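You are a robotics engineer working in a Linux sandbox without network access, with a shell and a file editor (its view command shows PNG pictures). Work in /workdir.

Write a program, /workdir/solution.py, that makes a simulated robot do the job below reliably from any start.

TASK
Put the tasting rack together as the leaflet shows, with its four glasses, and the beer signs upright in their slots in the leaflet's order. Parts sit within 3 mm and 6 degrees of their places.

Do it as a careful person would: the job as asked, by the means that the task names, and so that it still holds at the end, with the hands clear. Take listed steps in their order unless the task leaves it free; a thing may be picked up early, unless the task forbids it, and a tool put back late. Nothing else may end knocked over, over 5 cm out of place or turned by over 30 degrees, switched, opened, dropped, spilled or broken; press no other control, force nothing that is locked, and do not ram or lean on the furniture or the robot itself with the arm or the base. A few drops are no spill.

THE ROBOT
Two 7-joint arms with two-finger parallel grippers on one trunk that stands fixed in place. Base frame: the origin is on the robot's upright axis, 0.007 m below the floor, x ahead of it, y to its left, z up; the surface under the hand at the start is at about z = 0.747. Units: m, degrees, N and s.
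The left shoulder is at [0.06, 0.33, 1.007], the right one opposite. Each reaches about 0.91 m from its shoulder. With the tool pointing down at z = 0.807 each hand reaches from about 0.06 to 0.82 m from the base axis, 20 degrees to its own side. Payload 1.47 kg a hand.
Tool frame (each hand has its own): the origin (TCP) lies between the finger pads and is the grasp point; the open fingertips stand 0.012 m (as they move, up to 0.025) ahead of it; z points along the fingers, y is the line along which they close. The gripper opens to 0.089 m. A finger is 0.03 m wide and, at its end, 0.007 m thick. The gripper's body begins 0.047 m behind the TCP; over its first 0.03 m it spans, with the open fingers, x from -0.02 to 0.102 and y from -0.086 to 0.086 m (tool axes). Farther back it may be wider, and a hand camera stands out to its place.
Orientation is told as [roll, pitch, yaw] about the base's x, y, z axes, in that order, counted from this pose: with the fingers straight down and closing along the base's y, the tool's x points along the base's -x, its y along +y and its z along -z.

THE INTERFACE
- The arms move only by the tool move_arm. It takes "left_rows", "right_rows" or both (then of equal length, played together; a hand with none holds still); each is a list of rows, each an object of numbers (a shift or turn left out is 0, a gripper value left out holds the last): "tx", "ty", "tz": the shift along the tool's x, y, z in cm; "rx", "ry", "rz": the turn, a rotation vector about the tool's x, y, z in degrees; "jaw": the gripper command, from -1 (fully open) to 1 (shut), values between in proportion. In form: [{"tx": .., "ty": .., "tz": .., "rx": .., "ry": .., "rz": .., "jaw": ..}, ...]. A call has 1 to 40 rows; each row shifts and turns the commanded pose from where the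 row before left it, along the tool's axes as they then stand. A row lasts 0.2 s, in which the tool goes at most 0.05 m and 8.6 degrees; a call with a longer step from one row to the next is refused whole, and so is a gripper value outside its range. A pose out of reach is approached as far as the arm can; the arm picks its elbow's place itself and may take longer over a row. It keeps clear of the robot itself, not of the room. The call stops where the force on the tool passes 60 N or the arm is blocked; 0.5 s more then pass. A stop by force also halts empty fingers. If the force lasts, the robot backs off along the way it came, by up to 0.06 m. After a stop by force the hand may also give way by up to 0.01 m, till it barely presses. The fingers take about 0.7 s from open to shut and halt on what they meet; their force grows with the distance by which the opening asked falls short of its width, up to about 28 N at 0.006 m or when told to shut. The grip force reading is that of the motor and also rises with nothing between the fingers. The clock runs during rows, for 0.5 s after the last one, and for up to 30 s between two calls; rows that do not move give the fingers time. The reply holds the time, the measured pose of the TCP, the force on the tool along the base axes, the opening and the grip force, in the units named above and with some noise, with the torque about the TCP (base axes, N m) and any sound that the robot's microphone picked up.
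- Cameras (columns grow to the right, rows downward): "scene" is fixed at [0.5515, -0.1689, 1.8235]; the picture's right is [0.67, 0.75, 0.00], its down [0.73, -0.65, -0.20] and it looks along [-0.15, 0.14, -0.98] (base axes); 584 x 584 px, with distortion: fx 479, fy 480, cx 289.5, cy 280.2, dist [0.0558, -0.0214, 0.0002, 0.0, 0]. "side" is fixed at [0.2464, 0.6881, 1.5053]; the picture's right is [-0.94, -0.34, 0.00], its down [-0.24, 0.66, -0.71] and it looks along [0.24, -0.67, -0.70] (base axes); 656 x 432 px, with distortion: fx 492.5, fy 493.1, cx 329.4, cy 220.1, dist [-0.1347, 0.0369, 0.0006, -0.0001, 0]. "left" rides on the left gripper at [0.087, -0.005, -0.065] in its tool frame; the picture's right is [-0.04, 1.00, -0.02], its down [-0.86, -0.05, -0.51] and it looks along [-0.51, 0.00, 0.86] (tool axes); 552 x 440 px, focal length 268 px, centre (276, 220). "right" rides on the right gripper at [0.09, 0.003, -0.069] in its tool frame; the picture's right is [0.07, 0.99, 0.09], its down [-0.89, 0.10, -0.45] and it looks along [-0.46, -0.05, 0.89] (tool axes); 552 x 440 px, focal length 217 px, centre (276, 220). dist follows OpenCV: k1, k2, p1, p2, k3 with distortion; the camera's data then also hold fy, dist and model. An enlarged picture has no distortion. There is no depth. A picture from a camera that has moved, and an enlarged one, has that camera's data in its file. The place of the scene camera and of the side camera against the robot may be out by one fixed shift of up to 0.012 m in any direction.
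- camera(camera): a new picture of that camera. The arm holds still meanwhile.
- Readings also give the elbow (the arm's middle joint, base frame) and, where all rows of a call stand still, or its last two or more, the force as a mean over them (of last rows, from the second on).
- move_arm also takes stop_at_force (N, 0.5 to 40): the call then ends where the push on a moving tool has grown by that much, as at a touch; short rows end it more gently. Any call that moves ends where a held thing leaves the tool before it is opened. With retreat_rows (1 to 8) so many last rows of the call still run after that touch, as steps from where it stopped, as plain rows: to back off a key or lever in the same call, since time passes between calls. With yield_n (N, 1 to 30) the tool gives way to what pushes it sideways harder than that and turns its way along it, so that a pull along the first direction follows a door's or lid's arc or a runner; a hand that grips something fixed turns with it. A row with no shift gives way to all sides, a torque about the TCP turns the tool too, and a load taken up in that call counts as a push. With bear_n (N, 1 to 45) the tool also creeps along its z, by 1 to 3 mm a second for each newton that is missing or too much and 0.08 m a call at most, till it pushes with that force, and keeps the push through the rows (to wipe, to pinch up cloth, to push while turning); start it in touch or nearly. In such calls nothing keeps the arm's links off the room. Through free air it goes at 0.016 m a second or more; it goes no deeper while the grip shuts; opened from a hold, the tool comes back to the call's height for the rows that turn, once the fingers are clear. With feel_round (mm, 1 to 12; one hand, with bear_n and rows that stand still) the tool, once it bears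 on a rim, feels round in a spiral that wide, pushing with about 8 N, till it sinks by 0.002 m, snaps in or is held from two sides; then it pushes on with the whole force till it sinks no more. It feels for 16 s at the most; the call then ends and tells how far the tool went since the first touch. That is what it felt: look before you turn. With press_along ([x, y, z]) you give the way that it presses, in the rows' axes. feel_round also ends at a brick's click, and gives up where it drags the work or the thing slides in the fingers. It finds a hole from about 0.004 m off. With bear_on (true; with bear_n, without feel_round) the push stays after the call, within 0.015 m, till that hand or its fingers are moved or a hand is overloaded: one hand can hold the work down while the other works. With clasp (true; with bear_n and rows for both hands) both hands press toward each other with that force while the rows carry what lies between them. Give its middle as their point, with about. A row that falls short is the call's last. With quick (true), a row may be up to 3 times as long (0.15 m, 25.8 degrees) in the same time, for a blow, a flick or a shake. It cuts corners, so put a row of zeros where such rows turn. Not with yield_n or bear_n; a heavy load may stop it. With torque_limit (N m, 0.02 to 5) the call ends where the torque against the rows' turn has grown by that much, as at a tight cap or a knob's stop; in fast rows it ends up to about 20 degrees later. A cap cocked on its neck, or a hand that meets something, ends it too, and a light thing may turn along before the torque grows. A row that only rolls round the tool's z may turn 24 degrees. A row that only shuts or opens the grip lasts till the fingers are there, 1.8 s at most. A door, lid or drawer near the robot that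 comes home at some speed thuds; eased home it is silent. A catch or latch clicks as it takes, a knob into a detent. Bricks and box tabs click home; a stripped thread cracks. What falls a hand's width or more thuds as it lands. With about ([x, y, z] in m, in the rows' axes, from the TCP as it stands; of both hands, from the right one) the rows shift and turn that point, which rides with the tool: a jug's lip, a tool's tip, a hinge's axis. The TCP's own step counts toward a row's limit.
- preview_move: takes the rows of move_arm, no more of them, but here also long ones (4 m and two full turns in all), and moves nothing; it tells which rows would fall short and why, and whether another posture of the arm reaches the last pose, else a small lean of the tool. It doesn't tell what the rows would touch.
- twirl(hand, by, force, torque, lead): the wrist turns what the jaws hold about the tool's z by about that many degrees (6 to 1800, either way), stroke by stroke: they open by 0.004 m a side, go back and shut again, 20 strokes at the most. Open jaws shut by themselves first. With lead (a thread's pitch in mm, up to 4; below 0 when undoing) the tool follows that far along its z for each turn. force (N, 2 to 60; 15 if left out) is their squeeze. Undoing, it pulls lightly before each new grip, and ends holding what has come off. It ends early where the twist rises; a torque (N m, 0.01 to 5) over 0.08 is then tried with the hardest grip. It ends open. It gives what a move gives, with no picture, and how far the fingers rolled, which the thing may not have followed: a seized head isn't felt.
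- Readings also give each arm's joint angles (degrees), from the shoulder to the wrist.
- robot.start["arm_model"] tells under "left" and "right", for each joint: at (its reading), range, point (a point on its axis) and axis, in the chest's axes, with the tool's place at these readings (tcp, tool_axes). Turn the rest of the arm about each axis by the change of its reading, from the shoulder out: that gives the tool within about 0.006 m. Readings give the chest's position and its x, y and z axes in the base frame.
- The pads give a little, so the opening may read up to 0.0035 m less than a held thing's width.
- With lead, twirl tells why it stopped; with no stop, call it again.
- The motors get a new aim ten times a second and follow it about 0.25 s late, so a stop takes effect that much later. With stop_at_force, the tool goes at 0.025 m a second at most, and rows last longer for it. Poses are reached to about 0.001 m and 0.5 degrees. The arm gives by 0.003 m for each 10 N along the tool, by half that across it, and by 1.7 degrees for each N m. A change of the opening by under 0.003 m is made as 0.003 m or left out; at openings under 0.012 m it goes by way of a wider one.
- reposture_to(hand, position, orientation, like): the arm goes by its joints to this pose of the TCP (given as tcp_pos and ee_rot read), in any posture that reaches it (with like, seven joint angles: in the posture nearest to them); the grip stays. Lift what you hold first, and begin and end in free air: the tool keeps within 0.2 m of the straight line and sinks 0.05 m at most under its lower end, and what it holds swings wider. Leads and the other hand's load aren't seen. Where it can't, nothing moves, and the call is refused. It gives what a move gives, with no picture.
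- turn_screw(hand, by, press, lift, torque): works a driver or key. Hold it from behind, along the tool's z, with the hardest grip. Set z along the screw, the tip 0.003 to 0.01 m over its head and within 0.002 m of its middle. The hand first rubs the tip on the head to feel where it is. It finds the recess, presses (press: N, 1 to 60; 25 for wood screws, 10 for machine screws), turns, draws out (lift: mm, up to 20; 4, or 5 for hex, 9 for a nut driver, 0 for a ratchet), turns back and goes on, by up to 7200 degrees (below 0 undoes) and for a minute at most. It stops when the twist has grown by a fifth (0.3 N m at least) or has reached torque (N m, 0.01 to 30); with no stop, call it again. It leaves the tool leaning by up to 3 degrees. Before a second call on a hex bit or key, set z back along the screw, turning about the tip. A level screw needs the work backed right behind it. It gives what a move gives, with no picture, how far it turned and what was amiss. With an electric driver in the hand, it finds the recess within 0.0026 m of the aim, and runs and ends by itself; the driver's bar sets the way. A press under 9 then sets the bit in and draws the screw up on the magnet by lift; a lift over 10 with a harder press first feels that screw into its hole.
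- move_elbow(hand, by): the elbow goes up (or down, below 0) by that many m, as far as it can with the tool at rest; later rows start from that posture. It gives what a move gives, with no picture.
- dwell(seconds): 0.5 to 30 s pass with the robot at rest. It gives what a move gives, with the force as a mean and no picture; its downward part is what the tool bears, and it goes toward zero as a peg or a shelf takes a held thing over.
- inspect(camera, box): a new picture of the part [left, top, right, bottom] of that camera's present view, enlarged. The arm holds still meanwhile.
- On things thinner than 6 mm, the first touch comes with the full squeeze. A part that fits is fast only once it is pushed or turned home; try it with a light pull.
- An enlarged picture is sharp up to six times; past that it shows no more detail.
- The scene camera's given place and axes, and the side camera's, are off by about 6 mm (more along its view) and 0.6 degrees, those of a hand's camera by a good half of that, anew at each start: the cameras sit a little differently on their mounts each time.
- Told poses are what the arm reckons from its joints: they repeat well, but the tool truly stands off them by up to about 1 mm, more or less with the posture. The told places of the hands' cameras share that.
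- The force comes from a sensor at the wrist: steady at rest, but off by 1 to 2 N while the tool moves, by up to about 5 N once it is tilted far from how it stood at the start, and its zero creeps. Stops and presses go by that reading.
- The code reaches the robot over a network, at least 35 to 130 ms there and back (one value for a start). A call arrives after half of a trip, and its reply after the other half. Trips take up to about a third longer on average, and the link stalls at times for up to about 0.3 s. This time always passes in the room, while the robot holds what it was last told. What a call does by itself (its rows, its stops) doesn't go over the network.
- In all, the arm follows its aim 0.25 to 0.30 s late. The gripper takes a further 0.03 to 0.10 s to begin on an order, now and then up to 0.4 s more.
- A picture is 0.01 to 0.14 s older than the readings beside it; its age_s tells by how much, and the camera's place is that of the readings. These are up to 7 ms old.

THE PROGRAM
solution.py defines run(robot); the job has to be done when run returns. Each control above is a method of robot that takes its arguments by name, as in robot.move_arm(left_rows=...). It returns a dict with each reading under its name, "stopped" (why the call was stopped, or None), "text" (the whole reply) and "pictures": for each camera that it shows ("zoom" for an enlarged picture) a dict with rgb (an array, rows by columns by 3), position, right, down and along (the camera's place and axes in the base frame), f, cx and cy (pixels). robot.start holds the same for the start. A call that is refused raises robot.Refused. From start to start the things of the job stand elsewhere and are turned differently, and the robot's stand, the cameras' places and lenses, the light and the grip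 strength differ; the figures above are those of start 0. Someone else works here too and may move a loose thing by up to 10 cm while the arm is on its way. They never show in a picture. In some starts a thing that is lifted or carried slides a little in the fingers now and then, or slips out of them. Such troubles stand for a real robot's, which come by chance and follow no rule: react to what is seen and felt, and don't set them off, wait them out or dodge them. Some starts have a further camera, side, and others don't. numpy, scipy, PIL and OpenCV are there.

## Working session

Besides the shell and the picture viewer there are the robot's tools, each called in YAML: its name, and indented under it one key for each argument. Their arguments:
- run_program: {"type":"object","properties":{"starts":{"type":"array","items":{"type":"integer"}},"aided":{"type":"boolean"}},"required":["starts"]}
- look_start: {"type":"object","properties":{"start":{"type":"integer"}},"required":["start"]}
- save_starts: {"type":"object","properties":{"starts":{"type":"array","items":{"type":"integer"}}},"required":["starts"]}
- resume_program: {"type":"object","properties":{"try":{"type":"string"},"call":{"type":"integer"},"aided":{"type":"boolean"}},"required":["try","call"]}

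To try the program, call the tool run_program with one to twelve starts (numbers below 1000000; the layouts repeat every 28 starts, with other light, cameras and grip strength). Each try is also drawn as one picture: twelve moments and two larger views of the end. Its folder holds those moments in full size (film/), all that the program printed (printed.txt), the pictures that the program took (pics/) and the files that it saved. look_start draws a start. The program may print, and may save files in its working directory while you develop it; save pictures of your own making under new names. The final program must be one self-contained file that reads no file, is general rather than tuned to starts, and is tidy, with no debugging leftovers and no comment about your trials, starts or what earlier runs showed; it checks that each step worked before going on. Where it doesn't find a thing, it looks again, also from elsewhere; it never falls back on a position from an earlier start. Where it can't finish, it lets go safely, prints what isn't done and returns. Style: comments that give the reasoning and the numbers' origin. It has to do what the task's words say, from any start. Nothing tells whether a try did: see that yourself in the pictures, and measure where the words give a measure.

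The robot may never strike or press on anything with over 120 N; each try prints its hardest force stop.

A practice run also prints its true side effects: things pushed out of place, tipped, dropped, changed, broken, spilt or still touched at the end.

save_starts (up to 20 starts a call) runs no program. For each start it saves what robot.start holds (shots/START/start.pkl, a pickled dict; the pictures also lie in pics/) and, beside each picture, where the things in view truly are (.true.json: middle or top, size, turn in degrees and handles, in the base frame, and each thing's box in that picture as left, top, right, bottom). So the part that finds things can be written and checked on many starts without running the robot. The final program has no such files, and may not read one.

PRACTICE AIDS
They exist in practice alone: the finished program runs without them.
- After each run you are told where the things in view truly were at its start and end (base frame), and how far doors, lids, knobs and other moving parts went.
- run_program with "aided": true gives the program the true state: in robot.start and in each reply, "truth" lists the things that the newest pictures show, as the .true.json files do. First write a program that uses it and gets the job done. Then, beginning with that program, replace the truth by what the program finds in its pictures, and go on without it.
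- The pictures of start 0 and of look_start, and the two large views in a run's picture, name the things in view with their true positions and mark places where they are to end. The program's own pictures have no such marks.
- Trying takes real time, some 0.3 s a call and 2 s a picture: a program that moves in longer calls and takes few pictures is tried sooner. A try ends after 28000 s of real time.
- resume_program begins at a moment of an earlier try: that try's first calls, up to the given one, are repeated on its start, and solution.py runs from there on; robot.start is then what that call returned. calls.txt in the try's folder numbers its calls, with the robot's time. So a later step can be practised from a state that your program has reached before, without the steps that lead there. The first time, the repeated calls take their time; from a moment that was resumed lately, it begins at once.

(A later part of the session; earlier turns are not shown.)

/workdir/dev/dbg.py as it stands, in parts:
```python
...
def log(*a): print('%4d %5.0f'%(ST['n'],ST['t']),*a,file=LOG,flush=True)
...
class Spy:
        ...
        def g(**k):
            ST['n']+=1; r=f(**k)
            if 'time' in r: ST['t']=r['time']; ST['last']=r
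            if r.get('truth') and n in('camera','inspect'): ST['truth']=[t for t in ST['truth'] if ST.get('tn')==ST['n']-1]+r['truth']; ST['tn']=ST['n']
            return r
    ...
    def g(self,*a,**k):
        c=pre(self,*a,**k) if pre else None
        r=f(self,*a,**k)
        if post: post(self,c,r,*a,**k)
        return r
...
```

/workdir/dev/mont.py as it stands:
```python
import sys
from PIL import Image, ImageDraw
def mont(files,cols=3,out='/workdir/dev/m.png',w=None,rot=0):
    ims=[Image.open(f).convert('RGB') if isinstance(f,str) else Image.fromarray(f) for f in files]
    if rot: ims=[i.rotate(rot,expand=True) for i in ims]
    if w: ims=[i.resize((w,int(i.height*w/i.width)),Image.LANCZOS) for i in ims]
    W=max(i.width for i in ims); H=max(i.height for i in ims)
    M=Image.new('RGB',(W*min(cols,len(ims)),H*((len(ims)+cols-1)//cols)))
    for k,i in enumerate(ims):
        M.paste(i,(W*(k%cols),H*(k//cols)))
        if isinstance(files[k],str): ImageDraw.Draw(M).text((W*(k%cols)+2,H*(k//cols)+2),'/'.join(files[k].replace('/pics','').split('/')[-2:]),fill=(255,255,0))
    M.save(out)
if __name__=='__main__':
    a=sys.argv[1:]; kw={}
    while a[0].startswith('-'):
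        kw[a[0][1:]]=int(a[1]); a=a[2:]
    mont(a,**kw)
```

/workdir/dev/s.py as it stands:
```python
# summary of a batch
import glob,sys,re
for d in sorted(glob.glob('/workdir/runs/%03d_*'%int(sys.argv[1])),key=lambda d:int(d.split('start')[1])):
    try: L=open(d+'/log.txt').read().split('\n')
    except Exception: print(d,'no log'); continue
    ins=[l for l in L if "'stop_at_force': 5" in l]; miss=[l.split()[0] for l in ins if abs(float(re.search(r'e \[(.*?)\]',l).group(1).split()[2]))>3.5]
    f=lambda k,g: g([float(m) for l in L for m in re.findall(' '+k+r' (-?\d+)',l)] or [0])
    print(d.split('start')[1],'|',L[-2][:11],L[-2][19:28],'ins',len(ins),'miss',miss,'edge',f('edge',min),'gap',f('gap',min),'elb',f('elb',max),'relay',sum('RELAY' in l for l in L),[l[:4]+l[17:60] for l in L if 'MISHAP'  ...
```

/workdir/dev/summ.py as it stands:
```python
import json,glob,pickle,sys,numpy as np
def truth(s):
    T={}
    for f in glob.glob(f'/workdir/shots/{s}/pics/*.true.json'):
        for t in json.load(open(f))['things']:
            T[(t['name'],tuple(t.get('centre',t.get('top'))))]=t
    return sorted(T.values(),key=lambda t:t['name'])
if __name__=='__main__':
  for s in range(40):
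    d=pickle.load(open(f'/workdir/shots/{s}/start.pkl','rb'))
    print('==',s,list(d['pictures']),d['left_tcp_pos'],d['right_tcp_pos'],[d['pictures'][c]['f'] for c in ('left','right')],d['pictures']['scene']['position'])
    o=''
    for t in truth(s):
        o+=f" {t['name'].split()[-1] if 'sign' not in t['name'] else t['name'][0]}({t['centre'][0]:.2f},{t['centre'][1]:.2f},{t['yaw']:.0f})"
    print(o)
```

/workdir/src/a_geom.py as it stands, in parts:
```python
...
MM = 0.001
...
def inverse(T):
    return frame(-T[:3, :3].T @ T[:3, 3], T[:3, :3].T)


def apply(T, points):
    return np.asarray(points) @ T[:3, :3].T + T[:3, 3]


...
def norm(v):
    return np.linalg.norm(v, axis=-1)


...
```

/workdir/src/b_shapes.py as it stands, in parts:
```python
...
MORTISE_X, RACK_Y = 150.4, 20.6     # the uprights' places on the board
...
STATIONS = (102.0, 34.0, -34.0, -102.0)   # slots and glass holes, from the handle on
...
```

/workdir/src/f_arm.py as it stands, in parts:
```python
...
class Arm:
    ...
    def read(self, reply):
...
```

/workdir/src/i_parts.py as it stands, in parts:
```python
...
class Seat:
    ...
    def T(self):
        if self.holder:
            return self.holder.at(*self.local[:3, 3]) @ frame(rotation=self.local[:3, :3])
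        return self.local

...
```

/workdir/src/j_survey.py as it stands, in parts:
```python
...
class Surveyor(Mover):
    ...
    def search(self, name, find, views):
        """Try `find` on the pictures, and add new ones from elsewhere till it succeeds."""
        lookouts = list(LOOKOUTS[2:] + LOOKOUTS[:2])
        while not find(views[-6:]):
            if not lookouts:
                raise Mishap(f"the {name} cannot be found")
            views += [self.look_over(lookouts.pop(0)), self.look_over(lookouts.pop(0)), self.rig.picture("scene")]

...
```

run_program:
  starts: [48,49,50,51,52,53,54,55,40,59,61,62]
  aided: true

```text
start 48: the program ran to its end; ended at 461 s after 246 calls; force stops 0; side effects: none; picture: runs/027_start48/film.png
truly, at the start (base frame, m): tasting paddle middle [0.525, -0.04, 0.757], turned -105.0 degrees; rack upright middle [0.504, -0.476, 0.787], turned 93.0 degrees; rack upright middle [0.607, -0.471, 0.787], turned 93.0 degrees; glass rail middle [0.711, -0.134, 0.766], turned -107.0 degrees; tasting glass middle [0.767, 0.288, 0.796], turned -114.0 degrees; tasting glass middle [0.455, 0.229, 0.796], turned -29.0 degrees; tasting glass middle [0.573, 0.354, 0.796], turned -97.0 degrees; tasting glass middle [0.676, 0.127, 0.796], turned 162.0 degrees; red beer sign middle [0.471, -0.394, 0.779], turned -87.0 degrees; green beer sign middle [0.579, -0.389, 0.779], turned 93.0 degrees; yellow beer sign middle [0.632, -0.387, 0.779], turned -87.0 degrees; black beer sign middle [0.525, -0.392, 0.779], turned 93.0 degrees; slotted block middle [0.554, -0.427, 0.757], turned -87.0 degrees
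truly, at the end (base frame, m): tasting paddle middle [0.525, -0.04, 0.757], turned -105.0 degrees; rack upright middle [0.597, 0.14, 0.787], turned -106.0 degrees; rack upright middle [0.516, -0.151, 0.787], turned 74.0 degrees; glass rail middle [0.557, -0.005, 0.814], turned -105.0 degrees; tasting glass middle [0.53, -0.103, 0.814], turned -99.0 degrees; tasting glass middle [0.548, -0.038, 0.814], turned -14.0 degrees; tasting glass middle [0.566, 0.027, 0.814], turned -82.0 degrees; tasting glass middle [0.585, 0.094, 0.814], turned 177.0 degrees; red beer sign middle [0.527, 0.109, 0.779], turned -105.0 degrees; green beer sign middle [0.509, 0.043, 0.779], turned 75.0 degrees; yellow beer sign middle [0.492, -0.023, 0.779], turned -106.0 degrees; black beer sign middle [0.474, -0.089, 0.779], turned 75.0 degrees; wooden rest middle [0.71, -0.134, 0.754], turned -107.0 degrees; rack leaflet middle [0.919, -0.141, 0.877], turned -100.0 degrees; slotted block middle [0.554, -0.427, 0.757], turned -87.0 degrees
The rack is complete.
OK bygr u[(1.1), (1.1)] r[(1.5)] s[(0.9), (0.6), (1.1), (1.4)] g[(1.6), (0.9), (0.7), (1.4)]

start 49: the program ran to its end; ended at 564 s after 293 calls; force stops 0; side effects: none; picture: runs/027_start49/film.png
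truly, at the start (base frame, m): tasting paddle middle [0.512, -0.002, 0.743], turned -88.0 degrees; rack upright middle [0.496, -0.355, 0.774], turned 43.0 degrees; rack upright middle [0.569, -0.432, 0.774], turned 43.0 degrees; glass rail middle [0.655, 0.078, 0.752], turned 82.0 degrees; tasting glass middle [0.388, 0.189, 0.782], turned -20.0 degrees; tasting glass middle [0.619, 0.299, 0.782], turned -134.0 degrees; tasting glass middle [0.345, 0.506, 0.782], turned -155.0 degrees; tasting glass middle [0.374, 0.326, 0.782], turned 148.0 degrees; yellow beer sign middle [0.575, -0.315, 0.765], turned 43.0 degrees; green beer sign middle [0.613, -0.355, 0.765], turned 43.0 degrees; red beer sign middle [0.537, -0.275, 0.765], turned -137.0 degrees; black beer sign middle [0.651, -0.395, 0.765], turned -137.0 degrees; wooden rest middle [0.643, 0.074, 0.739], turned -93.0 degrees; slotted block middle [0.567, -0.36, 0.743], turned -137.0 degrees
truly, at the end (base frame, m): tasting paddle middle [0.512, -0.001, 0.743], turned -88.0 degrees; rack upright middle [0.525, 0.197, 0.774], turned 93.0 degrees; rack upright middle [0.539, -0.112, 0.774], turned 92.0 degrees; glass rail middle [0.532, 0.042, 0.801], turned 93.0 degrees; tasting glass middle [0.528, 0.147, 0.801], turned -17.0 degrees; tasting glass middle [0.53, 0.076, 0.801], turned -131.0 degrees; tasting glass middle [0.537, -0.064, 0.801], turned -152.0 degrees; tasting glass middle [0.534, 0.006, 0.801], turned 121.0 degrees; yellow beer sign middle [0.468, 0.144, 0.765], turned 92.0 degrees; green beer sign middle [0.471, 0.075, 0.765], turned 92.0 degrees; red beer sign middle [0.474, 0.005, 0.765], turned -87.0 degrees; black beer sign middle [0.477, -0.065, 0.765], turned -88.0 degrees; wooden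 rest middle [0.644, 0.074, 0.739], turned -93.0 degrees; rack leaflet middle [0.855, -0.029, 0.875], turned -93.0 degrees; slotted block middle [0.568, -0.361, 0.743], turned -137.0 degrees
Looking again: the sign slipped out of the fingers.
The rack is complete.
OK brgy u[(0.4), (0.4)] r[(0.7)] s[(0.6), (0.5), (0.4), (0.7)] g[(1.8), (1.7), (1.5), (0.9)]

start 50: the program ran to its end; ended at 453 s after 243 calls; force stops 0; side effects: none; picture: runs/027_start50/film.png
truly, at the start (base frame, m): tasting paddle middle [0.403, 0.115, 0.744], turned 110.0 degrees; rack upright middle [0.53, -0.292, 0.774], turned 99.0 degrees; rack upright middle [0.633, -0.276, 0.774], turned 99.0 degrees; glass rail middle [0.541, 0.167, 0.752], turned 106.0 degrees; tasting glass middle [0.394, 0.56, 0.783], turned 147.0 degrees; tasting glass middle [0.47, 0.443, 0.783], turned -72.0 degrees; tasting glass middle [0.328, 0.41, 0.783], turned -44.0 degrees; tasting glass middle [0.63, 0.428, 0.783], turned 170.0 degrees; red beer sign middle [0.649, -0.189, 0.766], turned 99.0 degrees; green beer sign middle [0.595, -0.197, 0.766], turned 99.0 degrees; yellow beer sign middle [0.542, -0.205, 0.766], turned -83.0 degrees; black beer sign middle [0.488, -0.213, 0.766], turned -81.0 degrees; slotted block middle [0.574, -0.237, 0.744], turned -81.0 degrees; wooden rest middle [0.562, 0.165, 0.74], turned -66.0 degrees; rack leaflet middle [0.834, 0.075, 0.868], turned -88.0 degrees
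truly, at the end (base frame, m): tasting paddle middle [0.403, 0.115, 0.744], turned 110.0 degrees; rack upright middle [0.451, -0.074, 0.774], turned 111.0 degrees; rack upright middle [0.344, 0.211, 0.774], turned 111.0 degrees; glass rail middle [0.398, 0.068, 0.801], turned 111.0 degrees; tasting glass middle [0.411, 0.035, 0.802], turned 138.0 degrees; tasting glass middle [0.435, -0.03, 0.802], turned -81.0 degrees; tasting glass middle [0.362, 0.165, 0.802], turned -53.0 degrees; tasting glass middle [0.387, 0.1, 0.802], turned 160.0 degrees; red beer sign middle [0.489, -0.007, 0.766], turned 110.0 degrees; green beer sign middle [0.465, 0.057, 0.766], turned 111.0 degrees; yellow beer sign middle [0.441, 0.122, 0.766], turned -69.0 degrees; black beer sign middle [0.417, 0.186, 0.766], turned -69.0 degrees; wooden rest middle [0.562, 0.165, 0.74], turned -66.0 degrees; slotted block middle [0.574, -0.237, 0.744], turned -81.0 degrees
The rack is complete.
OK bygr u[(0.3), (0.3)] r[(1.0)] s[(1.4), (1.4), (1.0), (1.0)] g[(1.4), (2.1), (2.2), (2.5)]

start 51: the program ran to its end; ended at 501 s after 273 calls; force stops 0; side effects: none; picture: runs/027_start51/film.png
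truly, at the start (base frame, m): tasting paddle middle [0.42, 0.17, 0.745], turned 90.0 degrees; rack upright middle [0.308, -0.23, 0.773], turned 85.0 degrees; rack upright middle [0.402, -0.238, 0.773], turned 87.0 degrees; glass rail middle [0.591, 0.173, 0.754], turned 95.0 degrees; tasting glass middle [0.603, 0.642, 0.78], turned 151.0 degrees; tasting glass middle [0.423, 0.457, 0.78], turned 54.0 degrees; tasting glass middle [0.326, 0.522, 0.78], turned 134.0 degrees; tasting glass middle [0.568, 0.447, 0.78], turned 136.0 degrees; yellow beer sign middle [0.289, -0.153, 0.765], turned 85.0 degrees; green beer sign middle [0.337, -0.157, 0.765], turned 85.0 degrees; red beer sign middle [0.386, -0.161, 0.765], turned 85.0 degrees; black beer sign middle [0.435, -0.165, 0.765], turned 85.0 degrees; slotted block middle [0.359, -0.192, 0.745], turned -95.0 degrees; wooden rest middle [0.588, 0.194, 0.742], turned -96.0 degrees; rack leaflet middle [0.805, 0.103, 0.879], turned -91.0 degrees
truly, at the end (base frame, m): tasting paddle middle [0.421, 0.171, 0.745], turned 90.0 degrees; rack upright middle [0.403, -0.004, 0.773], turned 90.0 degrees; rack upright middle [0.402, 0.27, 0.773], turned -90.0 degrees; glass rail middle [0.403, 0.133, 0.797], turned 90.0 degrees; tasting glass middle [0.403, 0.039, 0.797], turned 151.0 degrees; tasting glass middle [0.403, 0.226, 0.797], turned 54.0 degrees; tasting glass middle [0.404, 0.102, 0.797], turned 134.0 degrees; tasting glass middle [0.403, 0.163, 0.797], turned 136.0 degrees; yellow beer sign middle [0.455, 0.04, 0.765], turned 90.0 degrees; green beer sign middle [0.455, 0.102, 0.765], turned 90.0 degrees; red beer sign middle [0.455, 0.164, 0.765], turned 90.0 degrees; black beer sign middle [0.454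, 0.226, 0.765], turned 91.0 degrees; rack leaflet middle [0.805, 0.103, 0.879], turned -91.0 degrees; slotted block middle [0.359, -0.192, 0.745], turned -95.0 degrees; wooden rest middle [0.591, 0.197, 0.742], turned -95.0 degrees
Looking again: the rail slipped out of the fingers.
The rack is complete.
OK brgy u[(0.1), (0.1)] r[(0.9)] s[(0.7), (0.4), (0.4), (0.5)] g[(0.9), (1.1), (1.4), (1.1)]

start 52: the program ran to its end; ended at 463 s after 257 calls; force stops 0; side effects: none; picture: runs/027_start52/film.png
truly, at the start (base frame, m): tasting paddle middle [0.49, 0.071, 0.743], turned 108.0 degrees; rack upright middle [0.703, -0.341, 0.771], turned 97.0 degrees; rack upright middle [0.802, -0.328, 0.771], turned 97.0 degrees; glass rail middle [0.697, -0.009, 0.749], turned -81.0 degrees; tasting glass middle [0.559, 0.268, 0.779], turned 14.0 degrees; tasting glass middle [0.736, 0.296, 0.779], turned 111.0 degrees; tasting glass middle [0.359, 0.315, 0.779], turned 135.0 degrees; tasting glass middle [0.482, 0.415, 0.779], turned -149.0 degrees; red beer sign middle [0.819, -0.245, 0.763], turned 97.0 degrees; green beer sign middle [0.665, -0.265, 0.763], turned 97.0 degrees; yellow beer sign middle [0.717, -0.259, 0.763], turned -83.0 degrees; black beer sign middle [0.768, -0.252, 0.763], turned -83.0 degrees
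truly, at the end (base frame, m): tasting paddle middle [0.491, 0.071, 0.743], turned 108.0 degrees; rack upright middle [0.528, -0.111, 0.771], turned 108.0 degrees; rack upright middle [0.44, 0.165, 0.771], turned 107.0 degrees; glass rail middle [0.484, 0.027, 0.797], turned -72.0 degrees; tasting glass middle [0.455, 0.121, 0.797], turned 1.0 degrees; tasting glass middle [0.475, 0.058, 0.797], turned 98.0 degrees; tasting glass middle [0.514, -0.067, 0.797], turned -147.0 degrees; tasting glass middle [0.494, -0.006, 0.797], turned -161.0 degrees; red beer sign middle [0.567, -0.049, 0.763], turned 107.0 degrees; green beer sign middle [0.547, 0.014, 0.763], turned 108.0 degrees; yellow beer sign middle [0.527, 0.076, 0.763], turned -72.0 degrees; black beer sign middle [0.507, 0.138, 0.763], turned -72.0 degrees; wooden rest middle [0.694, 0.053, 0.739], turned -81.0 degrees; slotted block middle [0.746, -0.29, 0.743], turned -83.0 degrees
The rack is complete.
OK bygr u[(0.4), (0.4)] r[(0.2)] s[(0.9), (1.1), (1.4), (0.8)] g[(1.2), (1.1), (2.0), (0.9)]

start 53: the program ran to its end; ended at 567 s after 302 calls; force stops 0; side effects: none; picture: runs/027_start53/film.png
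truly, at the start (base frame, m): tasting paddle middle [0.609, 0.094, 0.748], turned -96.0 degrees; rack upright middle [0.497, -0.319, 0.778], turned 85.0 degrees; rack upright middle [0.601, -0.328, 0.778], turned 85.0 degrees; glass rail middle [0.471, 0.015, 0.745], turned -87.0 degrees; tasting glass middle [0.878, 0.379, 0.787], turned 164.0 degrees; tasting glass middle [0.533, 0.585, 0.787], turned -149.0 degrees; tasting glass middle [0.566, 0.357, 0.787], turned -88.0 degrees; tasting glass middle [0.786, 0.286, 0.787], turned 32.0 degrees; red beer sign middle [0.583, -0.243, 0.77], turned -95.0 degrees; green beer sign middle [0.637, -0.247, 0.77], turned -95.0 degrees; yellow beer sign middle [0.529, -0.238, 0.77], turned -95.0 degrees; black beer sign middle [0.475, -0.234, 0.77], turned -95.0 degrees; slotted block middle [0.553, -0.277, 0.748], turned -95.0 degrees
truly, at the end (base frame, m): tasting paddle middle [0.609, 0.095, 0.748], turned -96.0 degrees; rack upright middle [0.652, 0.285, 0.778], turned 84.0 degrees; rack upright middle [0.618, -0.017, 0.778], turned 83.0 degrees; glass rail middle [0.636, 0.134, 0.805], turned -96.0 degrees; tasting glass middle [0.632, 0.1, 0.805], turned -172.0 degrees; tasting glass middle [0.623, 0.03, 0.805], turned -152.0 degrees; tasting glass middle [0.647, 0.236, 0.805], turned -94.0 degrees; tasting glass middle [0.64, 0.169, 0.805], turned 85.0 degrees; red beer sign middle [0.589, 0.243, 0.77], turned -96.0 degrees; green beer sign middle [0.581, 0.175, 0.77], turned -97.0 degrees; yellow beer sign middle [0.573, 0.107, 0.77], turned -97.0 degrees; black beer sign middle [0.565, 0.038, 0.77], turned -96.0 degrees; wooden rest middle [0.759, 0.094, 0.744], turned -101.0 degrees; slotted block middle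 [0.553, -0.277, 0.748], turned -95.0 degrees; rack leaflet middle [0.958, 0.077, 0.88], turned -96.0 degrees
The rack is complete.
OK bygr u[(1.1), (1.1)] r[(1.4)] s[(0.7), (0.9), (0.5), (1.0)] g[(1.0), (0.9), (1.3), (1.2)]

start 54: the program ran to its end; ended at 479 s after 262 calls; force stops 0; side effects: none; picture: runs/027_start54/film.png
truly, at the start (base frame, m): tasting paddle middle [0.422, 0.076, 0.753], turned -72.0 degrees; rack upright middle [0.557, -0.31, 0.783], turned 93.0 degrees; rack upright middle [0.662, -0.305, 0.783], turned 93.0 degrees; glass rail middle [0.632, 0.105, 0.761], turned 93.0 degrees; tasting glass middle [0.39, 0.389, 0.792], turned 76.0 degrees; tasting glass middle [0.318, 0.513, 0.792], turned -7.0 degrees; tasting glass middle [0.515, 0.396, 0.792], turned 28.0 degrees; tasting glass middle [0.455, 0.478, 0.792], turned -156.0 degrees; red beer sign middle [0.524, -0.228, 0.775], turned 93.0 degrees; green beer sign middle [0.578, -0.225, 0.775], turned 93.0 degrees; yellow beer sign middle [0.633, -0.222, 0.775], turned 93.0 degrees; black beer sign middle [0.687, -0.22, 0.775], turned 93.0 degrees; wooden rest middle [0.604, 0.073, 0.749], turned -80.0 degrees; slotted block middle [0.607, -0.26, 0.753], turned -87.0 degrees; rack leaflet middle [0.803, 0.131, 0.873], turned -79.0 degrees
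truly, at the end (base frame, m): tasting paddle middle [0.423, 0.076, 0.753], turned -71.0 degrees; rack upright middle [0.38, 0.268, 0.783], turned 108.0 degrees; rack upright middle [0.477, -0.023, 0.783], turned 108.0 degrees; glass rail middle [0.429, 0.123, 0.81], turned 108.0 degrees; tasting glass middle [0.396, 0.22, 0.811], turned 65.0 degrees; tasting glass middle [0.462, 0.023, 0.811], turned 11.0 degrees; tasting glass middle [0.418, 0.155, 0.811], turned 17.0 degrees; tasting glass middle [0.439, 0.089, 0.811], turned -168.0 degrees; red beer sign middle [0.34, 0.203, 0.775], turned 109.0 degrees; green beer sign middle [0.363, 0.137, 0.775], turned 109.0 degrees; yellow beer sign middle [0.385, 0.072, 0.775], turned 109.0 degrees; black beer sign middle [0.407, 0.006, 0.775], turned 109.0 degrees; wooden rest middle [0.603, 0.072, 0.749], turned -80.0 degrees; rack leaflet middle [0.803, 0.131, 0.873], turned -79.0 degrees; slotted block middle [0.607, -0.26, 0.753], turned -87.0 degrees
The rack is complete.
OK bygr u[(0.5), (0.5)] r[(1.3)] s[(1.7), (1.7), (1.3), (0.5)] g[(1.1), (1.0), (1.0), (1.6)]

start 55: the program ran to its end; ended at 457 s after 245 calls; force stops 0; side effects: none; picture: runs/027_start55/film.png
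truly, at the start (base frame, m): tasting paddle middle [0.605, -0.022, 0.749], turned -90.0 degrees; rack upright middle [0.601, -0.423, 0.776], turned 132.0 degrees; rack upright middle [0.672, -0.36, 0.776], turned 132.0 degrees; glass rail middle [0.723, -0.028, 0.758], turned 86.0 degrees; tasting glass middle [0.393, 0.278, 0.784], turned 65.0 degrees; tasting glass middle [0.481, 0.35, 0.784], turned 23.0 degrees; tasting glass middle [0.589, 0.293, 0.784], turned -4.0 degrees; tasting glass middle [0.485, -0.004, 0.784], turned 25.0 degrees; red beer sign middle [0.531, -0.384, 0.769], turned 132.0 degrees; green beer sign middle [0.641, -0.286, 0.769], turned 132.0 degrees; yellow beer sign middle [0.568, -0.351, 0.769], turned 132.0 degrees; black beer sign middle [0.605, -0.319, 0.769], turned 132.0 degrees; slotted block middle [0.608, -0.36, 0.749], turned -48.0 degrees
truly, at the end (base frame, m): tasting paddle middle [0.606, -0.02, 0.749], turned -90.0 degrees; rack upright middle [0.623, 0.155, 0.776], turned 90.0 degrees; rack upright middle [0.626, -0.12, 0.776], turned 90.0 degrees; glass rail middle [0.624, 0.017, 0.801], turned 91.0 degrees; tasting glass middle [0.626, -0.076, 0.801], turned 122.0 degrees; tasting glass middle [0.624, -0.014, 0.801], turned 24.0 degrees; tasting glass middle [0.624, 0.048, 0.801], turned -4.0 degrees; tasting glass middle [0.623, 0.111, 0.801], turned 25.0 degrees; red beer sign middle [0.571, 0.111, 0.769], turned 90.0 degrees; green beer sign middle [0.571, 0.049, 0.769], turned 90.0 degrees; yellow beer sign middle [0.572, -0.014, 0.769], turned 91.0 degrees; black beer sign middle [0.573, -0.076, 0.769], turned 90.0 degrees; wooden rest middle [0.734, -0.025, 0.747], turned -82.0 degrees; rack leaflet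 middle [0.914, 0.031, 0.876], turned -74.0 degrees; slotted block middle [0.607, -0.359, 0.749], turned -49.0 degrees
The rack is complete.
OK bygr u[(1.3), (1.3)] r[(1.3)] s[(0.7), (0.4), (1.1), (0.8)] g[(0.6), (1.0), (0.8), (0.6)]

start 40: the program ran to its end; ended at 471 s after 258 calls; force stops 0; side effects: none; picture: runs/027_start40/film.png
truly, at the start (base frame, m): tasting paddle middle [0.31, 0.119, 0.74], turned 84.0 degrees; rack upright middle [0.354, -0.365, 0.772], turned 64.0 degrees; rack upright middle [0.451, -0.412, 0.772], turned -117.0 degrees; glass rail middle [0.539, -0.023, 0.747], turned 70.0 degrees; tasting glass middle [0.456, 0.221, 0.78], turned 26.0 degrees; tasting glass middle [0.656, 0.403, 0.78], turned -105.0 degrees; tasting glass middle [0.554, 0.283, 0.78], turned 10.0 degrees; tasting glass middle [0.471, 0.352, 0.78], turned -100.0 degrees; red beer sign middle [0.364, -0.274, 0.763], turned 64.0 degrees; green beer sign middle [0.465, -0.323, 0.763], turned -116.0 degrees; yellow beer sign middle [0.516, -0.347, 0.763], turned -116.0 degrees; black beer sign middle [0.414, -0.298, 0.763], turned 64.0 degrees; slotted block middle [0.423, -0.345, 0.74], turned -116.0 degrees; rack leaflet middle [0.731, -0.08, 0.857], turned -95.0 degrees; wooden rest middle [0.564, 0.045, 0.736], turned -91.0 degrees
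truly, at the end (base frame, m): tasting paddle middle [0.311, 0.119, 0.74], turned 84.0 degrees; rack upright middle [0.267, -0.078, 0.772], turned 84.0 degrees; rack upright middle [0.302, 0.235, 0.772], turned -97.0 degrees; glass rail middle [0.285, 0.079, 0.8], turned 84.0 degrees; tasting glass middle [0.29, 0.113, 0.8], turned 20.0 degrees; tasting glass middle [0.273, -0.028, 0.8], turned -111.0 degrees; tasting glass middle [0.298, 0.184, 0.8], turned 8.0 degrees; tasting glass middle [0.281, 0.043, 0.8], turned -106.0 degrees; red beer sign middle [0.333, -0.035, 0.763], turned 84.0 degrees; green beer sign middle [0.341, 0.037, 0.763], turned -96.0 degrees; yellow beer sign middle [0.349, 0.107, 0.763], turned -96.0 degrees; black beer sign middle [0.357, 0.178, 0.763], turned 84.0 degrees; wooden rest middle [0.564, 0.045, 0.736], turned -91.0 degrees; slotted block middle [0.424, -0.344, 0.74], turned -115.0 degrees; rack leaflet middle [0.731, -0.08, 0.857], turned -95.0 degrees
The rack is complete.
OK bygr u[(0.3), (0.3)] r[(0.8)] s[(0.6), (0.5), (0.8), (0.6)] g[(1.9), (1.8), (0.6), (0.6)]

start 59: the program ran to its end; ended at 451 s after 248 calls; force stops 0; side effects: none; picture: runs/027_start59/film.png
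truly, at the start (base frame, m): tasting paddle middle [0.512, 0.086, 0.751], turned -100.0 degrees; rack upright middle [0.509, -0.377, 0.782], turned 100.0 degrees; rack upright middle [0.615, -0.36, 0.782], turned 100.0 degrees; glass rail middle [0.643, 0.059, 0.76], turned 82.0 degrees; tasting glass middle [0.47, 0.426, 0.79], turned -142.0 degrees; tasting glass middle [0.666, 0.392, 0.79], turned -121.0 degrees; tasting glass middle [0.799, 0.213, 0.79], turned 56.0 degrees; tasting glass middle [0.866, 0.368, 0.79], turned -154.0 degrees; yellow beer sign middle [0.63, -0.27, 0.773], turned 100.0 degrees; green beer sign middle [0.465, -0.298, 0.773], turned 100.0 degrees; red beer sign middle [0.52, -0.289, 0.773], turned -80.0 degrees; black beer sign middle [0.575, -0.279, 0.773], turned -80.0 degrees; slotted block middle [0.554, -0.321, 0.751], turned -80.0 degrees; wooden rest middle [0.654, 0.042, 0.747], turned -87.0 degrees
truly, at the end (base frame, m): tasting paddle middle [0.512, 0.086, 0.751], turned -100.0 degrees; rack upright middle [0.566, 0.278, 0.782], turned -100.0 degrees; rack upright middle [0.514, -0.03, 0.782], turned 81.0 degrees; glass rail middle [0.54, 0.124, 0.81], turned 80.0 degrees; tasting glass middle [0.547, 0.158, 0.81], turned -152.0 degrees; tasting glass middle [0.559, 0.228, 0.81], turned -130.0 degrees; tasting glass middle [0.535, 0.089, 0.81], turned 106.0 degrees; tasting glass middle [0.523, 0.019, 0.81], turned -104.0 degrees; yellow beer sign middle [0.498, 0.239, 0.773], turned -100.0 degrees; green beer sign middle [0.487, 0.169, 0.773], turned 80.0 degrees; red beer sign middle [0.475, 0.1, 0.773], turned -100.0 degrees; black beer sign middle [0.463, 0.03, 0.773], turned -100.0 degrees; wooden rest middle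 [0.654, 0.042, 0.747], turned -87.0 degrees; rack leaflet middle [0.861, -0.076, 0.885], turned -96.0 degrees; slotted block middle [0.553, -0.321, 0.751], turned -81.0 degrees
The rack is complete.
OK brgy u[(0.2), (0.2)] r[(0.1)] s[(0.6), (0.9), (0.3), (0.9)] g[(1.2), (1.3), (1.6), (1.7)]

start 61: the program ran to its end; ended at 463 s after 267 calls; force stops 0; side effects: none; picture: runs/027_start61/film.png
truly, at the start (base frame, m): tasting paddle middle [0.463, -0.012, 0.743], turned -75.0 degrees; rack upright middle [0.584, -0.352, 0.772], turned 94.0 degrees; rack upright middle [0.682, -0.345, 0.772], turned 94.0 degrees; glass rail middle [0.649, -0.009, 0.749], turned 90.0 degrees; tasting glass middle [0.609, 0.29, 0.78], turned -39.0 degrees; tasting glass middle [0.293, 0.408, 0.78], turned -24.0 degrees; tasting glass middle [0.315, 0.226, 0.78], turned 78.0 degrees; tasting glass middle [0.469, 0.392, 0.78], turned -146.0 degrees; red beer sign middle [0.704, -0.265, 0.764], turned 94.0 degrees; green beer sign middle [0.602, -0.272, 0.764], turned -86.0 degrees; yellow beer sign middle [0.551, -0.275, 0.764], turned -86.0 degrees; black beer sign middle [0.653, -0.269, 0.764], turned 94.0 degrees; wooden rest middle [0.62, 0.018, 0.74], turned -88.0 degrees; rack leaflet middle [0.803, 0.132, 0.861], turned -85.0 degrees
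truly, at the end (base frame, m): tasting paddle middle [0.463, -0.011, 0.743], turned -74.0 degrees; rack upright middle [0.433, 0.17, 0.772], turned 106.0 degrees; rack upright middle [0.51, -0.106, 0.772], turned 106.0 degrees; glass rail middle [0.472, 0.032, 0.797], turned 106.0 degrees; tasting glass middle [0.445, 0.126, 0.797], turned -54.0 degrees; tasting glass middle [0.498, -0.061, 0.797], turned 22.0 degrees; tasting glass middle [0.463, 0.063, 0.797], turned 63.0 degrees; tasting glass middle [0.481, 0.0, 0.797], turned -161.0 degrees; red beer sign middle [0.392, 0.111, 0.764], turned 106.0 degrees; green beer sign middle [0.41, 0.049, 0.764], turned -74.0 degrees; yellow beer sign middle [0.427, -0.014, 0.764], turned -74.0 degrees; black beer sign middle [0.444, -0.076, 0.764], turned 105.0 degrees; wooden rest middle [0.618, 0.018, 0.74], turned -87.0 degrees; rack leaflet middle [0.803, 0.132, 0.861], turned -85.0 degrees; slotted block middle [0.63, -0.305, 0.743], turned -86.0 degrees
The rack is complete.
OK bygr u[(0.1), (0.1)] r[(0.9)] s[(0.8), (0.4), (0.6), (0.6)] g[(0.7), (1.1), (0.3), (0.6)]

start 62: the program ran to its end; ended at 466 s after 257 calls; force stops 0; side effects: none; picture: runs/027_start62/film.png
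truly, at the start (base frame, m): tasting paddle middle [0.452, 0.122, 0.759], turned -89.0 degrees; rack upright middle [0.5, -0.246, 0.79], turned 64.0 degrees; rack upright middle [0.596, -0.289, 0.79], turned 66.0 degrees; glass rail middle [0.589, 0.151, 0.768], turned 106.0 degrees; tasting glass middle [0.392, 0.538, 0.798], turned 3.0 degrees; tasting glass middle [0.603, 0.387, 0.798], turned -52.0 degrees; tasting glass middle [0.503, 0.419, 0.798], turned -95.0 degrees; tasting glass middle [0.318, 0.338, 0.798], turned -77.0 degrees; red beer sign middle [0.507, -0.157, 0.781], turned 66.0 degrees; green beer sign middle [0.657, -0.223, 0.781], turned 66.0 degrees; yellow beer sign middle [0.557, -0.179, 0.781], turned -114.0 degrees; black beer sign middle [0.607, -0.201, 0.781], turned -114.0 degrees; slotted block middle [0.567, -0.224, 0.759], turned -114.0 degrees; wooden rest middle [0.597, 0.134, 0.756], turned -91.0 degrees
truly, at the end (base frame, m): tasting paddle middle [0.452, 0.122, 0.759], turned -89.0 degrees; rack upright middle [0.471, 0.319, 0.79], turned 90.0 degrees; rack upright middle [0.475, 0.011, 0.79], turned 91.0 degrees; glass rail middle [0.473, 0.164, 0.817], turned 91.0 degrees; tasting glass middle [0.475, 0.06, 0.817], turned 4.0 degrees; tasting glass middle [0.473, 0.199, 0.817], turned -50.0 degrees; tasting glass middle [0.474, 0.129, 0.817], turned -94.0 degrees; tasting glass middle [0.472, 0.269, 0.817], turned -77.0 degrees; red beer sign middle [0.413, 0.268, 0.781], turned 91.0 degrees; green beer sign middle [0.414, 0.199, 0.781], turned 90.0 degrees; yellow beer sign middle [0.414, 0.129, 0.781], turned -89.0 degrees; black beer sign middle [0.415, 0.06, 0.781], turned -89.0 degrees; wooden rest middle [0.598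, 0.134, 0.756], turned -91.0 degrees; rack leaflet middle [0.815, 0.159, 0.891], turned -94.0 degrees; slotted block middle [0.567, -0.224, 0.759], turned -114.0 degrees
The rack is complete.
OK bygr u[(0.7), (0.7)] r[(1.5)] s[(0.9), (1.1), (0.7), (0.7)] g[(1.2), (1.4), (0.9), (0.5)]
```

```bash
cd /workdir && python3 dev/s.py 27 | cut -c1-150; cat > dev/t20.py <<'E'
exec(open('/workdir/dev/lib.py').read())
rows=[]
for d in sorted(sum([glob.glob('/workdir/runs/%03d_*'%int(a)) for a in sys.argv[1:]],[])):
    R=pickle.load(open(d+'/rec.pkl','rb')); r=R[-1]; T=r['T']; mm=r['size']; P=inverse(T[1])
    rail=(P@T[4]); up=sorted([(P@t)[:3,3] for t in T[5:7]],key=lambda p:p[0]); gl=sorted([(P@t)[:3,3] for t in T[11:15]],key=lambda p:-p[0])
    e=[(g[:2]-np.array([x,RACK_Y])*mm)/MM for g,x in zip(gl,STATIONS)]
    u=[(g[:2]-np.array([x,RACK_Y])*mm)/MM for g,x in zip(up,(-MORTISE_X,MORTISE_X))]
    print(d[-12:],'up',np.round(u,1).tolist(),'rail',np.round((rail[:2,3]-[0,RACK_Y*mm])/MM,1),'gl',np.round(e,1).tolist(),'max %.1f'%norm(np.array(e)).max())
    rows+=e
rows=np.array(rows); print(rows.mean(0),rows.std(0),np.percentile(norm(rows),[50,90,100]))
E
python3 dev/t20.py 26 27
```

```text
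40 |  255   470  OK bygr u ins 11 miss [] edge 71.0 gap 35.0 elb 42.0 relay 0 []
48 |  243   460  OK bygr u ins 11 miss [] edge 76.0 gap 38.0 elb 36.0 relay 0 []
49 |  290   563  OK brgy u ins 12 miss ['203'] edge 69.0 gap 30.0 elb 80.0 relay 0 [' 128 the sign slipped out of the fingers']
50 |  240   452  OK bygr u ins 11 miss [] edge 63.0 gap 29.0 elb 54.0 relay 0 []
51 |  270   500  OK brgy u ins 11 miss [] edge 23.0 gap 31.0 elb 36.0 relay 0 ['  84 the rail slipped out of the fingers']
52 |  254   462  OK bygr u ins 11 miss [] edge 53.0 gap 33.0 elb 67.0 relay 0 []
53 |  299   566  OK bygr u ins 15 miss ['53', '76'] edge 37.0 gap 32.0 elb 40.0 relay 2 []
54 |  259   479  OK bygr u ins 12 miss ['133'] edge 68.0 gap 45.0 elb 77.0 relay 0 []
55 |  242   457  OK bygr u ins 11 miss [] edge 17.0 gap 35.0 elb 55.0 relay 0 []
59 |  245   450  OK brgy u ins 11 miss [] edge 46.0 gap 37.0 elb 49.0 relay 0 []
61 |  264   462  OK bygr u ins 14 miss ['112', '117', '122'] edge 74.0 gap 38.0 elb 48.0 relay 0 []
62 |  254   466  OK bygr u ins 11 miss [] edge 17.0 gap 33.0 elb 96.0 relay 0 []
026_start124 up [[-0.4, -0.2], [0.3, 0.0]] rail [ 1.  -0.3] gl [[0.7, -1.6], [0.3, -1.2], [0.5, -0.8], [-0.1, 0.5]] max 1.7
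/026_start29 up [[0.3, -0.4], [-0.2, -0.3]] rail [-0.2 -0.3] gl [[-0.9, -1.4], [-0.2, -0.7], [-0.7, -0.8], [-0.0, -0.6]] max 1.6
/026_start33 up [[-0.1, 0.2], [-0.0, 0.2]] rail [-0.3  0.3] gl [[0.4, 1.0], [1.1, -0.1], [0.4, 0.5], [0.3, 0.5]] max 1.1
/026_start39 up [[0.2, -0.2], [-0.0, 0.2]] rail [-0.3  0.7] gl [[0.4, 1.5], [-0.5, 1.1], [-0.2, 1.4], [-0.2, 1.2]] max 1.5
/026_start41 up [[-0.2, -0.4], [0.3, -0.7]] rail [-0.   0.1] gl [[0.3, 0.4], [0.4, 0.4], [0.7, 1.4], [0.5, 1.0]] max 1.6
/026_start42 up [[0.0, 0.6], [0.3, 0.2]] rail [-0.1  0.7] gl [[1.1, 1.2], [1.0, 1.0], [0.2, 2.2], [-0.4, 0.7]] max 2.2
/026_start43 up [[-0.1, 0.3], [0.2, 0.2]] rail [-0.   0.6] gl [[0.8, 0.9], [0.6, 1.4], [0.7, 1.4], [1.5, 1.6]] max 2.2
/026_start44 up [[0.2, -0.1], [-0.1, 0.0]] rail [-0.   0.1] gl [[0.0, 0.8], [0.5, 0.4], [1.1, 0.7], [0.4, -0.1]] max 1.3
/026_start45 up [[-0.3, 0.3], [0.3, 0.3]] rail [-0.4  0.5] gl [[0.6, 1.0], [1.8, -0.1], [-0.3, 1.9], [-0.0, 0.4]] max 1.9
/026_start46 up [[-0.8, 0.8], [0.6, 0.4]] rail [0.2 0.5] gl [[-1.1, 1.0], [0.9, 0.7], [0.8, 0.4], [1.7, 0.3]] max 1.7
/026_start47 up [[-0.4, 0.6], [0.3, -0.1]] rail [0.5 0.7] gl [[1.5, 1.5], [0.9, 0.6], [1.6, 1.1], [1.0, 1.0]] max 2.1
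/026_start64 up [[0.0, 0.0], [0.2, 0.0]] rail [-0.6  0.5] gl [[1.0, 0.8], [0.6, 0.2], [-0.2, 0.8], [0.2, 0.8]] max 1.2
/027_start40 up [[0.1, -0.3], [-0.3, -0.0]] rail [ 0.4 -0.5] gl [[-0.5, -1.3], [-0.3, -1.5], [-0.5, -0.8], [0.1, -0.7]] max 1.5
/027_start48 up [[-0.4, 0.2], [-0.2, -0.0]] rail [-0.9  0.2] gl [[-1.5, 0.9], [-0.5, 0.2], [0.4, 0.5], [-0.9, 1.4]] max 1.7
/027_start49 up [[-0.3, 0.5], [0.2, 0.2]] rail [0.3 0.2] gl [[0.8, 1.0], [0.8, 0.5], [1.1, 0.0], [0.5, 1.1]] max 1.3
/027_start50 up [[0.0, -0.2], [-0.2, 0.1]] rail [-0.6 -0.3] gl [[-1.0, 0.4], [-1.9, -0.4], [-1.6, -0.7], [-1.9, -0.7]] max 2.0
/027_start51 up [[0.1, -0.2], [-0.1, 0.0]] rail [-0.  -0.5] gl [[-0.5, -1.1], [-1.7, -0.5], [-0.0, -1.4], [-1.1, -0.7]] max 1.7
/027_start52 up [[-0.0, -0.4], [-0.3, 0.0]] rail [-0.4 -0.3] gl [[-1.1, -0.5], [-1.0, -0.6], [-1.9, 0.1], [-0.9, -0.9]] max 1.9
/027_start53 up [[0.2, 0.3], [-0.2, 0.2]] rail [0.  0.7] gl [[1.0, 0.4], [-0.1, 1.0], [-0.7, 1.6], [0.9, 1.3]] max 1.7
/027_start54 up [[-0.5, 0.0], [0.2, -0.0]] rail [-0.4 -0.1] gl [[0.3, -0.6], [-0.1, -1.4], [0.1, -0.1], [1.1, -0.5]] max 1.4
/027_start55 up [[-0.4, 0.1], [0.0, 0.1]] rail [ 0.1 -0.1] gl [[0.1, 0.9], [1.1, -0.5], [0.9, -0.3], [0.5, -0.4]] max 1.2
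/027_start59 up [[-0.0, 0.1], [-0.1, 0.1]] rail [0.  0.2] gl [[-0.1, 1.0], [-0.1, 0.6], [0.1, 0.9], [0.4, 1.0]] max 1.1
/027_start61 up [[0.1, -0.0], [-0.0, -0.3]] rail [-0.6  0.7] gl [[-0.3, 1.3], [0.4, 0.6], [0.2, 0.9], [-0.3, 0.6]] max 1.3
/027_start62 up [[-0.5, -0.1], [0.1, 0.2]] rail [-0.2 -0.1] gl [[0.6, 0.1], [0.4, 0.7], [0.4, 0.5], [0.4, -0.3]] max 0.8
[0.1428 0.3309] [0.8168 0.8704] [1.1661 1.7509 2.2169]
```

```bash
cd /workdir && cat > dev/t21.py <<'E'
exec(open('/workdir/dev/lib.py').read())
import re
rows=[]
for d in sorted(sum([glob.glob('/workdir/runs/%03d_*'%int(a)) for a in sys.argv[1:]],[])):
    L=open(d+'/log.txt').read().split('\n'); R=pickle.load(open(d+'/rec.pkl','rb'))
    for i,l in enumerate(L):
        if 'SITS glass' in l:
            k=int(re.search(r'measure#(\d+)',L[i-1]).group(1))
            terr=np.array(re.findall(r'\[([-\d. ]+)\]',L[i-1])[-1].split(),float)
            s=np.array(re.findall(r'\[([-\d. ]+)\]',l)[0].split(),float)
            j=max(j for j in range(i-1) if 'measure#' in L[j]); terr0=np.array(re.findall(r'\[([-\d. ]+)\]',L[j])[-1].split(),float)
            p=R[k]['part']; before=R[k]['T'][p]; after=R[k+1]['T'][p] if k+1<len(R) else None
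            rail=R[k]['T'][4]; mm=R[k]['size']
            holes=np.array([apply(rail,[x*mm,0,0]) for x in STATIONS]); h=holes[norm(holes-before[:3,3]).argmin()]
            if after is None or len(terr)!=3 or len(terr0)!=3: continue
            rows.append(np.r_[(before[:2,3]-h[:2])/MM,(after[:2,3]-h[:2])/MM,terr0,terr])
rows=np.array(rows); print('reckoned-hole  measured-hole  terr(aim)  terr(final)'); print(rows.mean(0).round(2)); print(rows.std(0).round(2),len(rows))
E
python3 dev/t21.py 26 27
```

```text
reckoned-hole  measured-hole  terr(aim)  terr(final)
[ 0.51 -0.23  0.41 -0.6   0.2   0.42 -0.35  0.08  0.08 -0.14]
[0.45 0.43 0.46 0.52 0.48 0.72 0.51 0.51 0.62 0.39] 96
```

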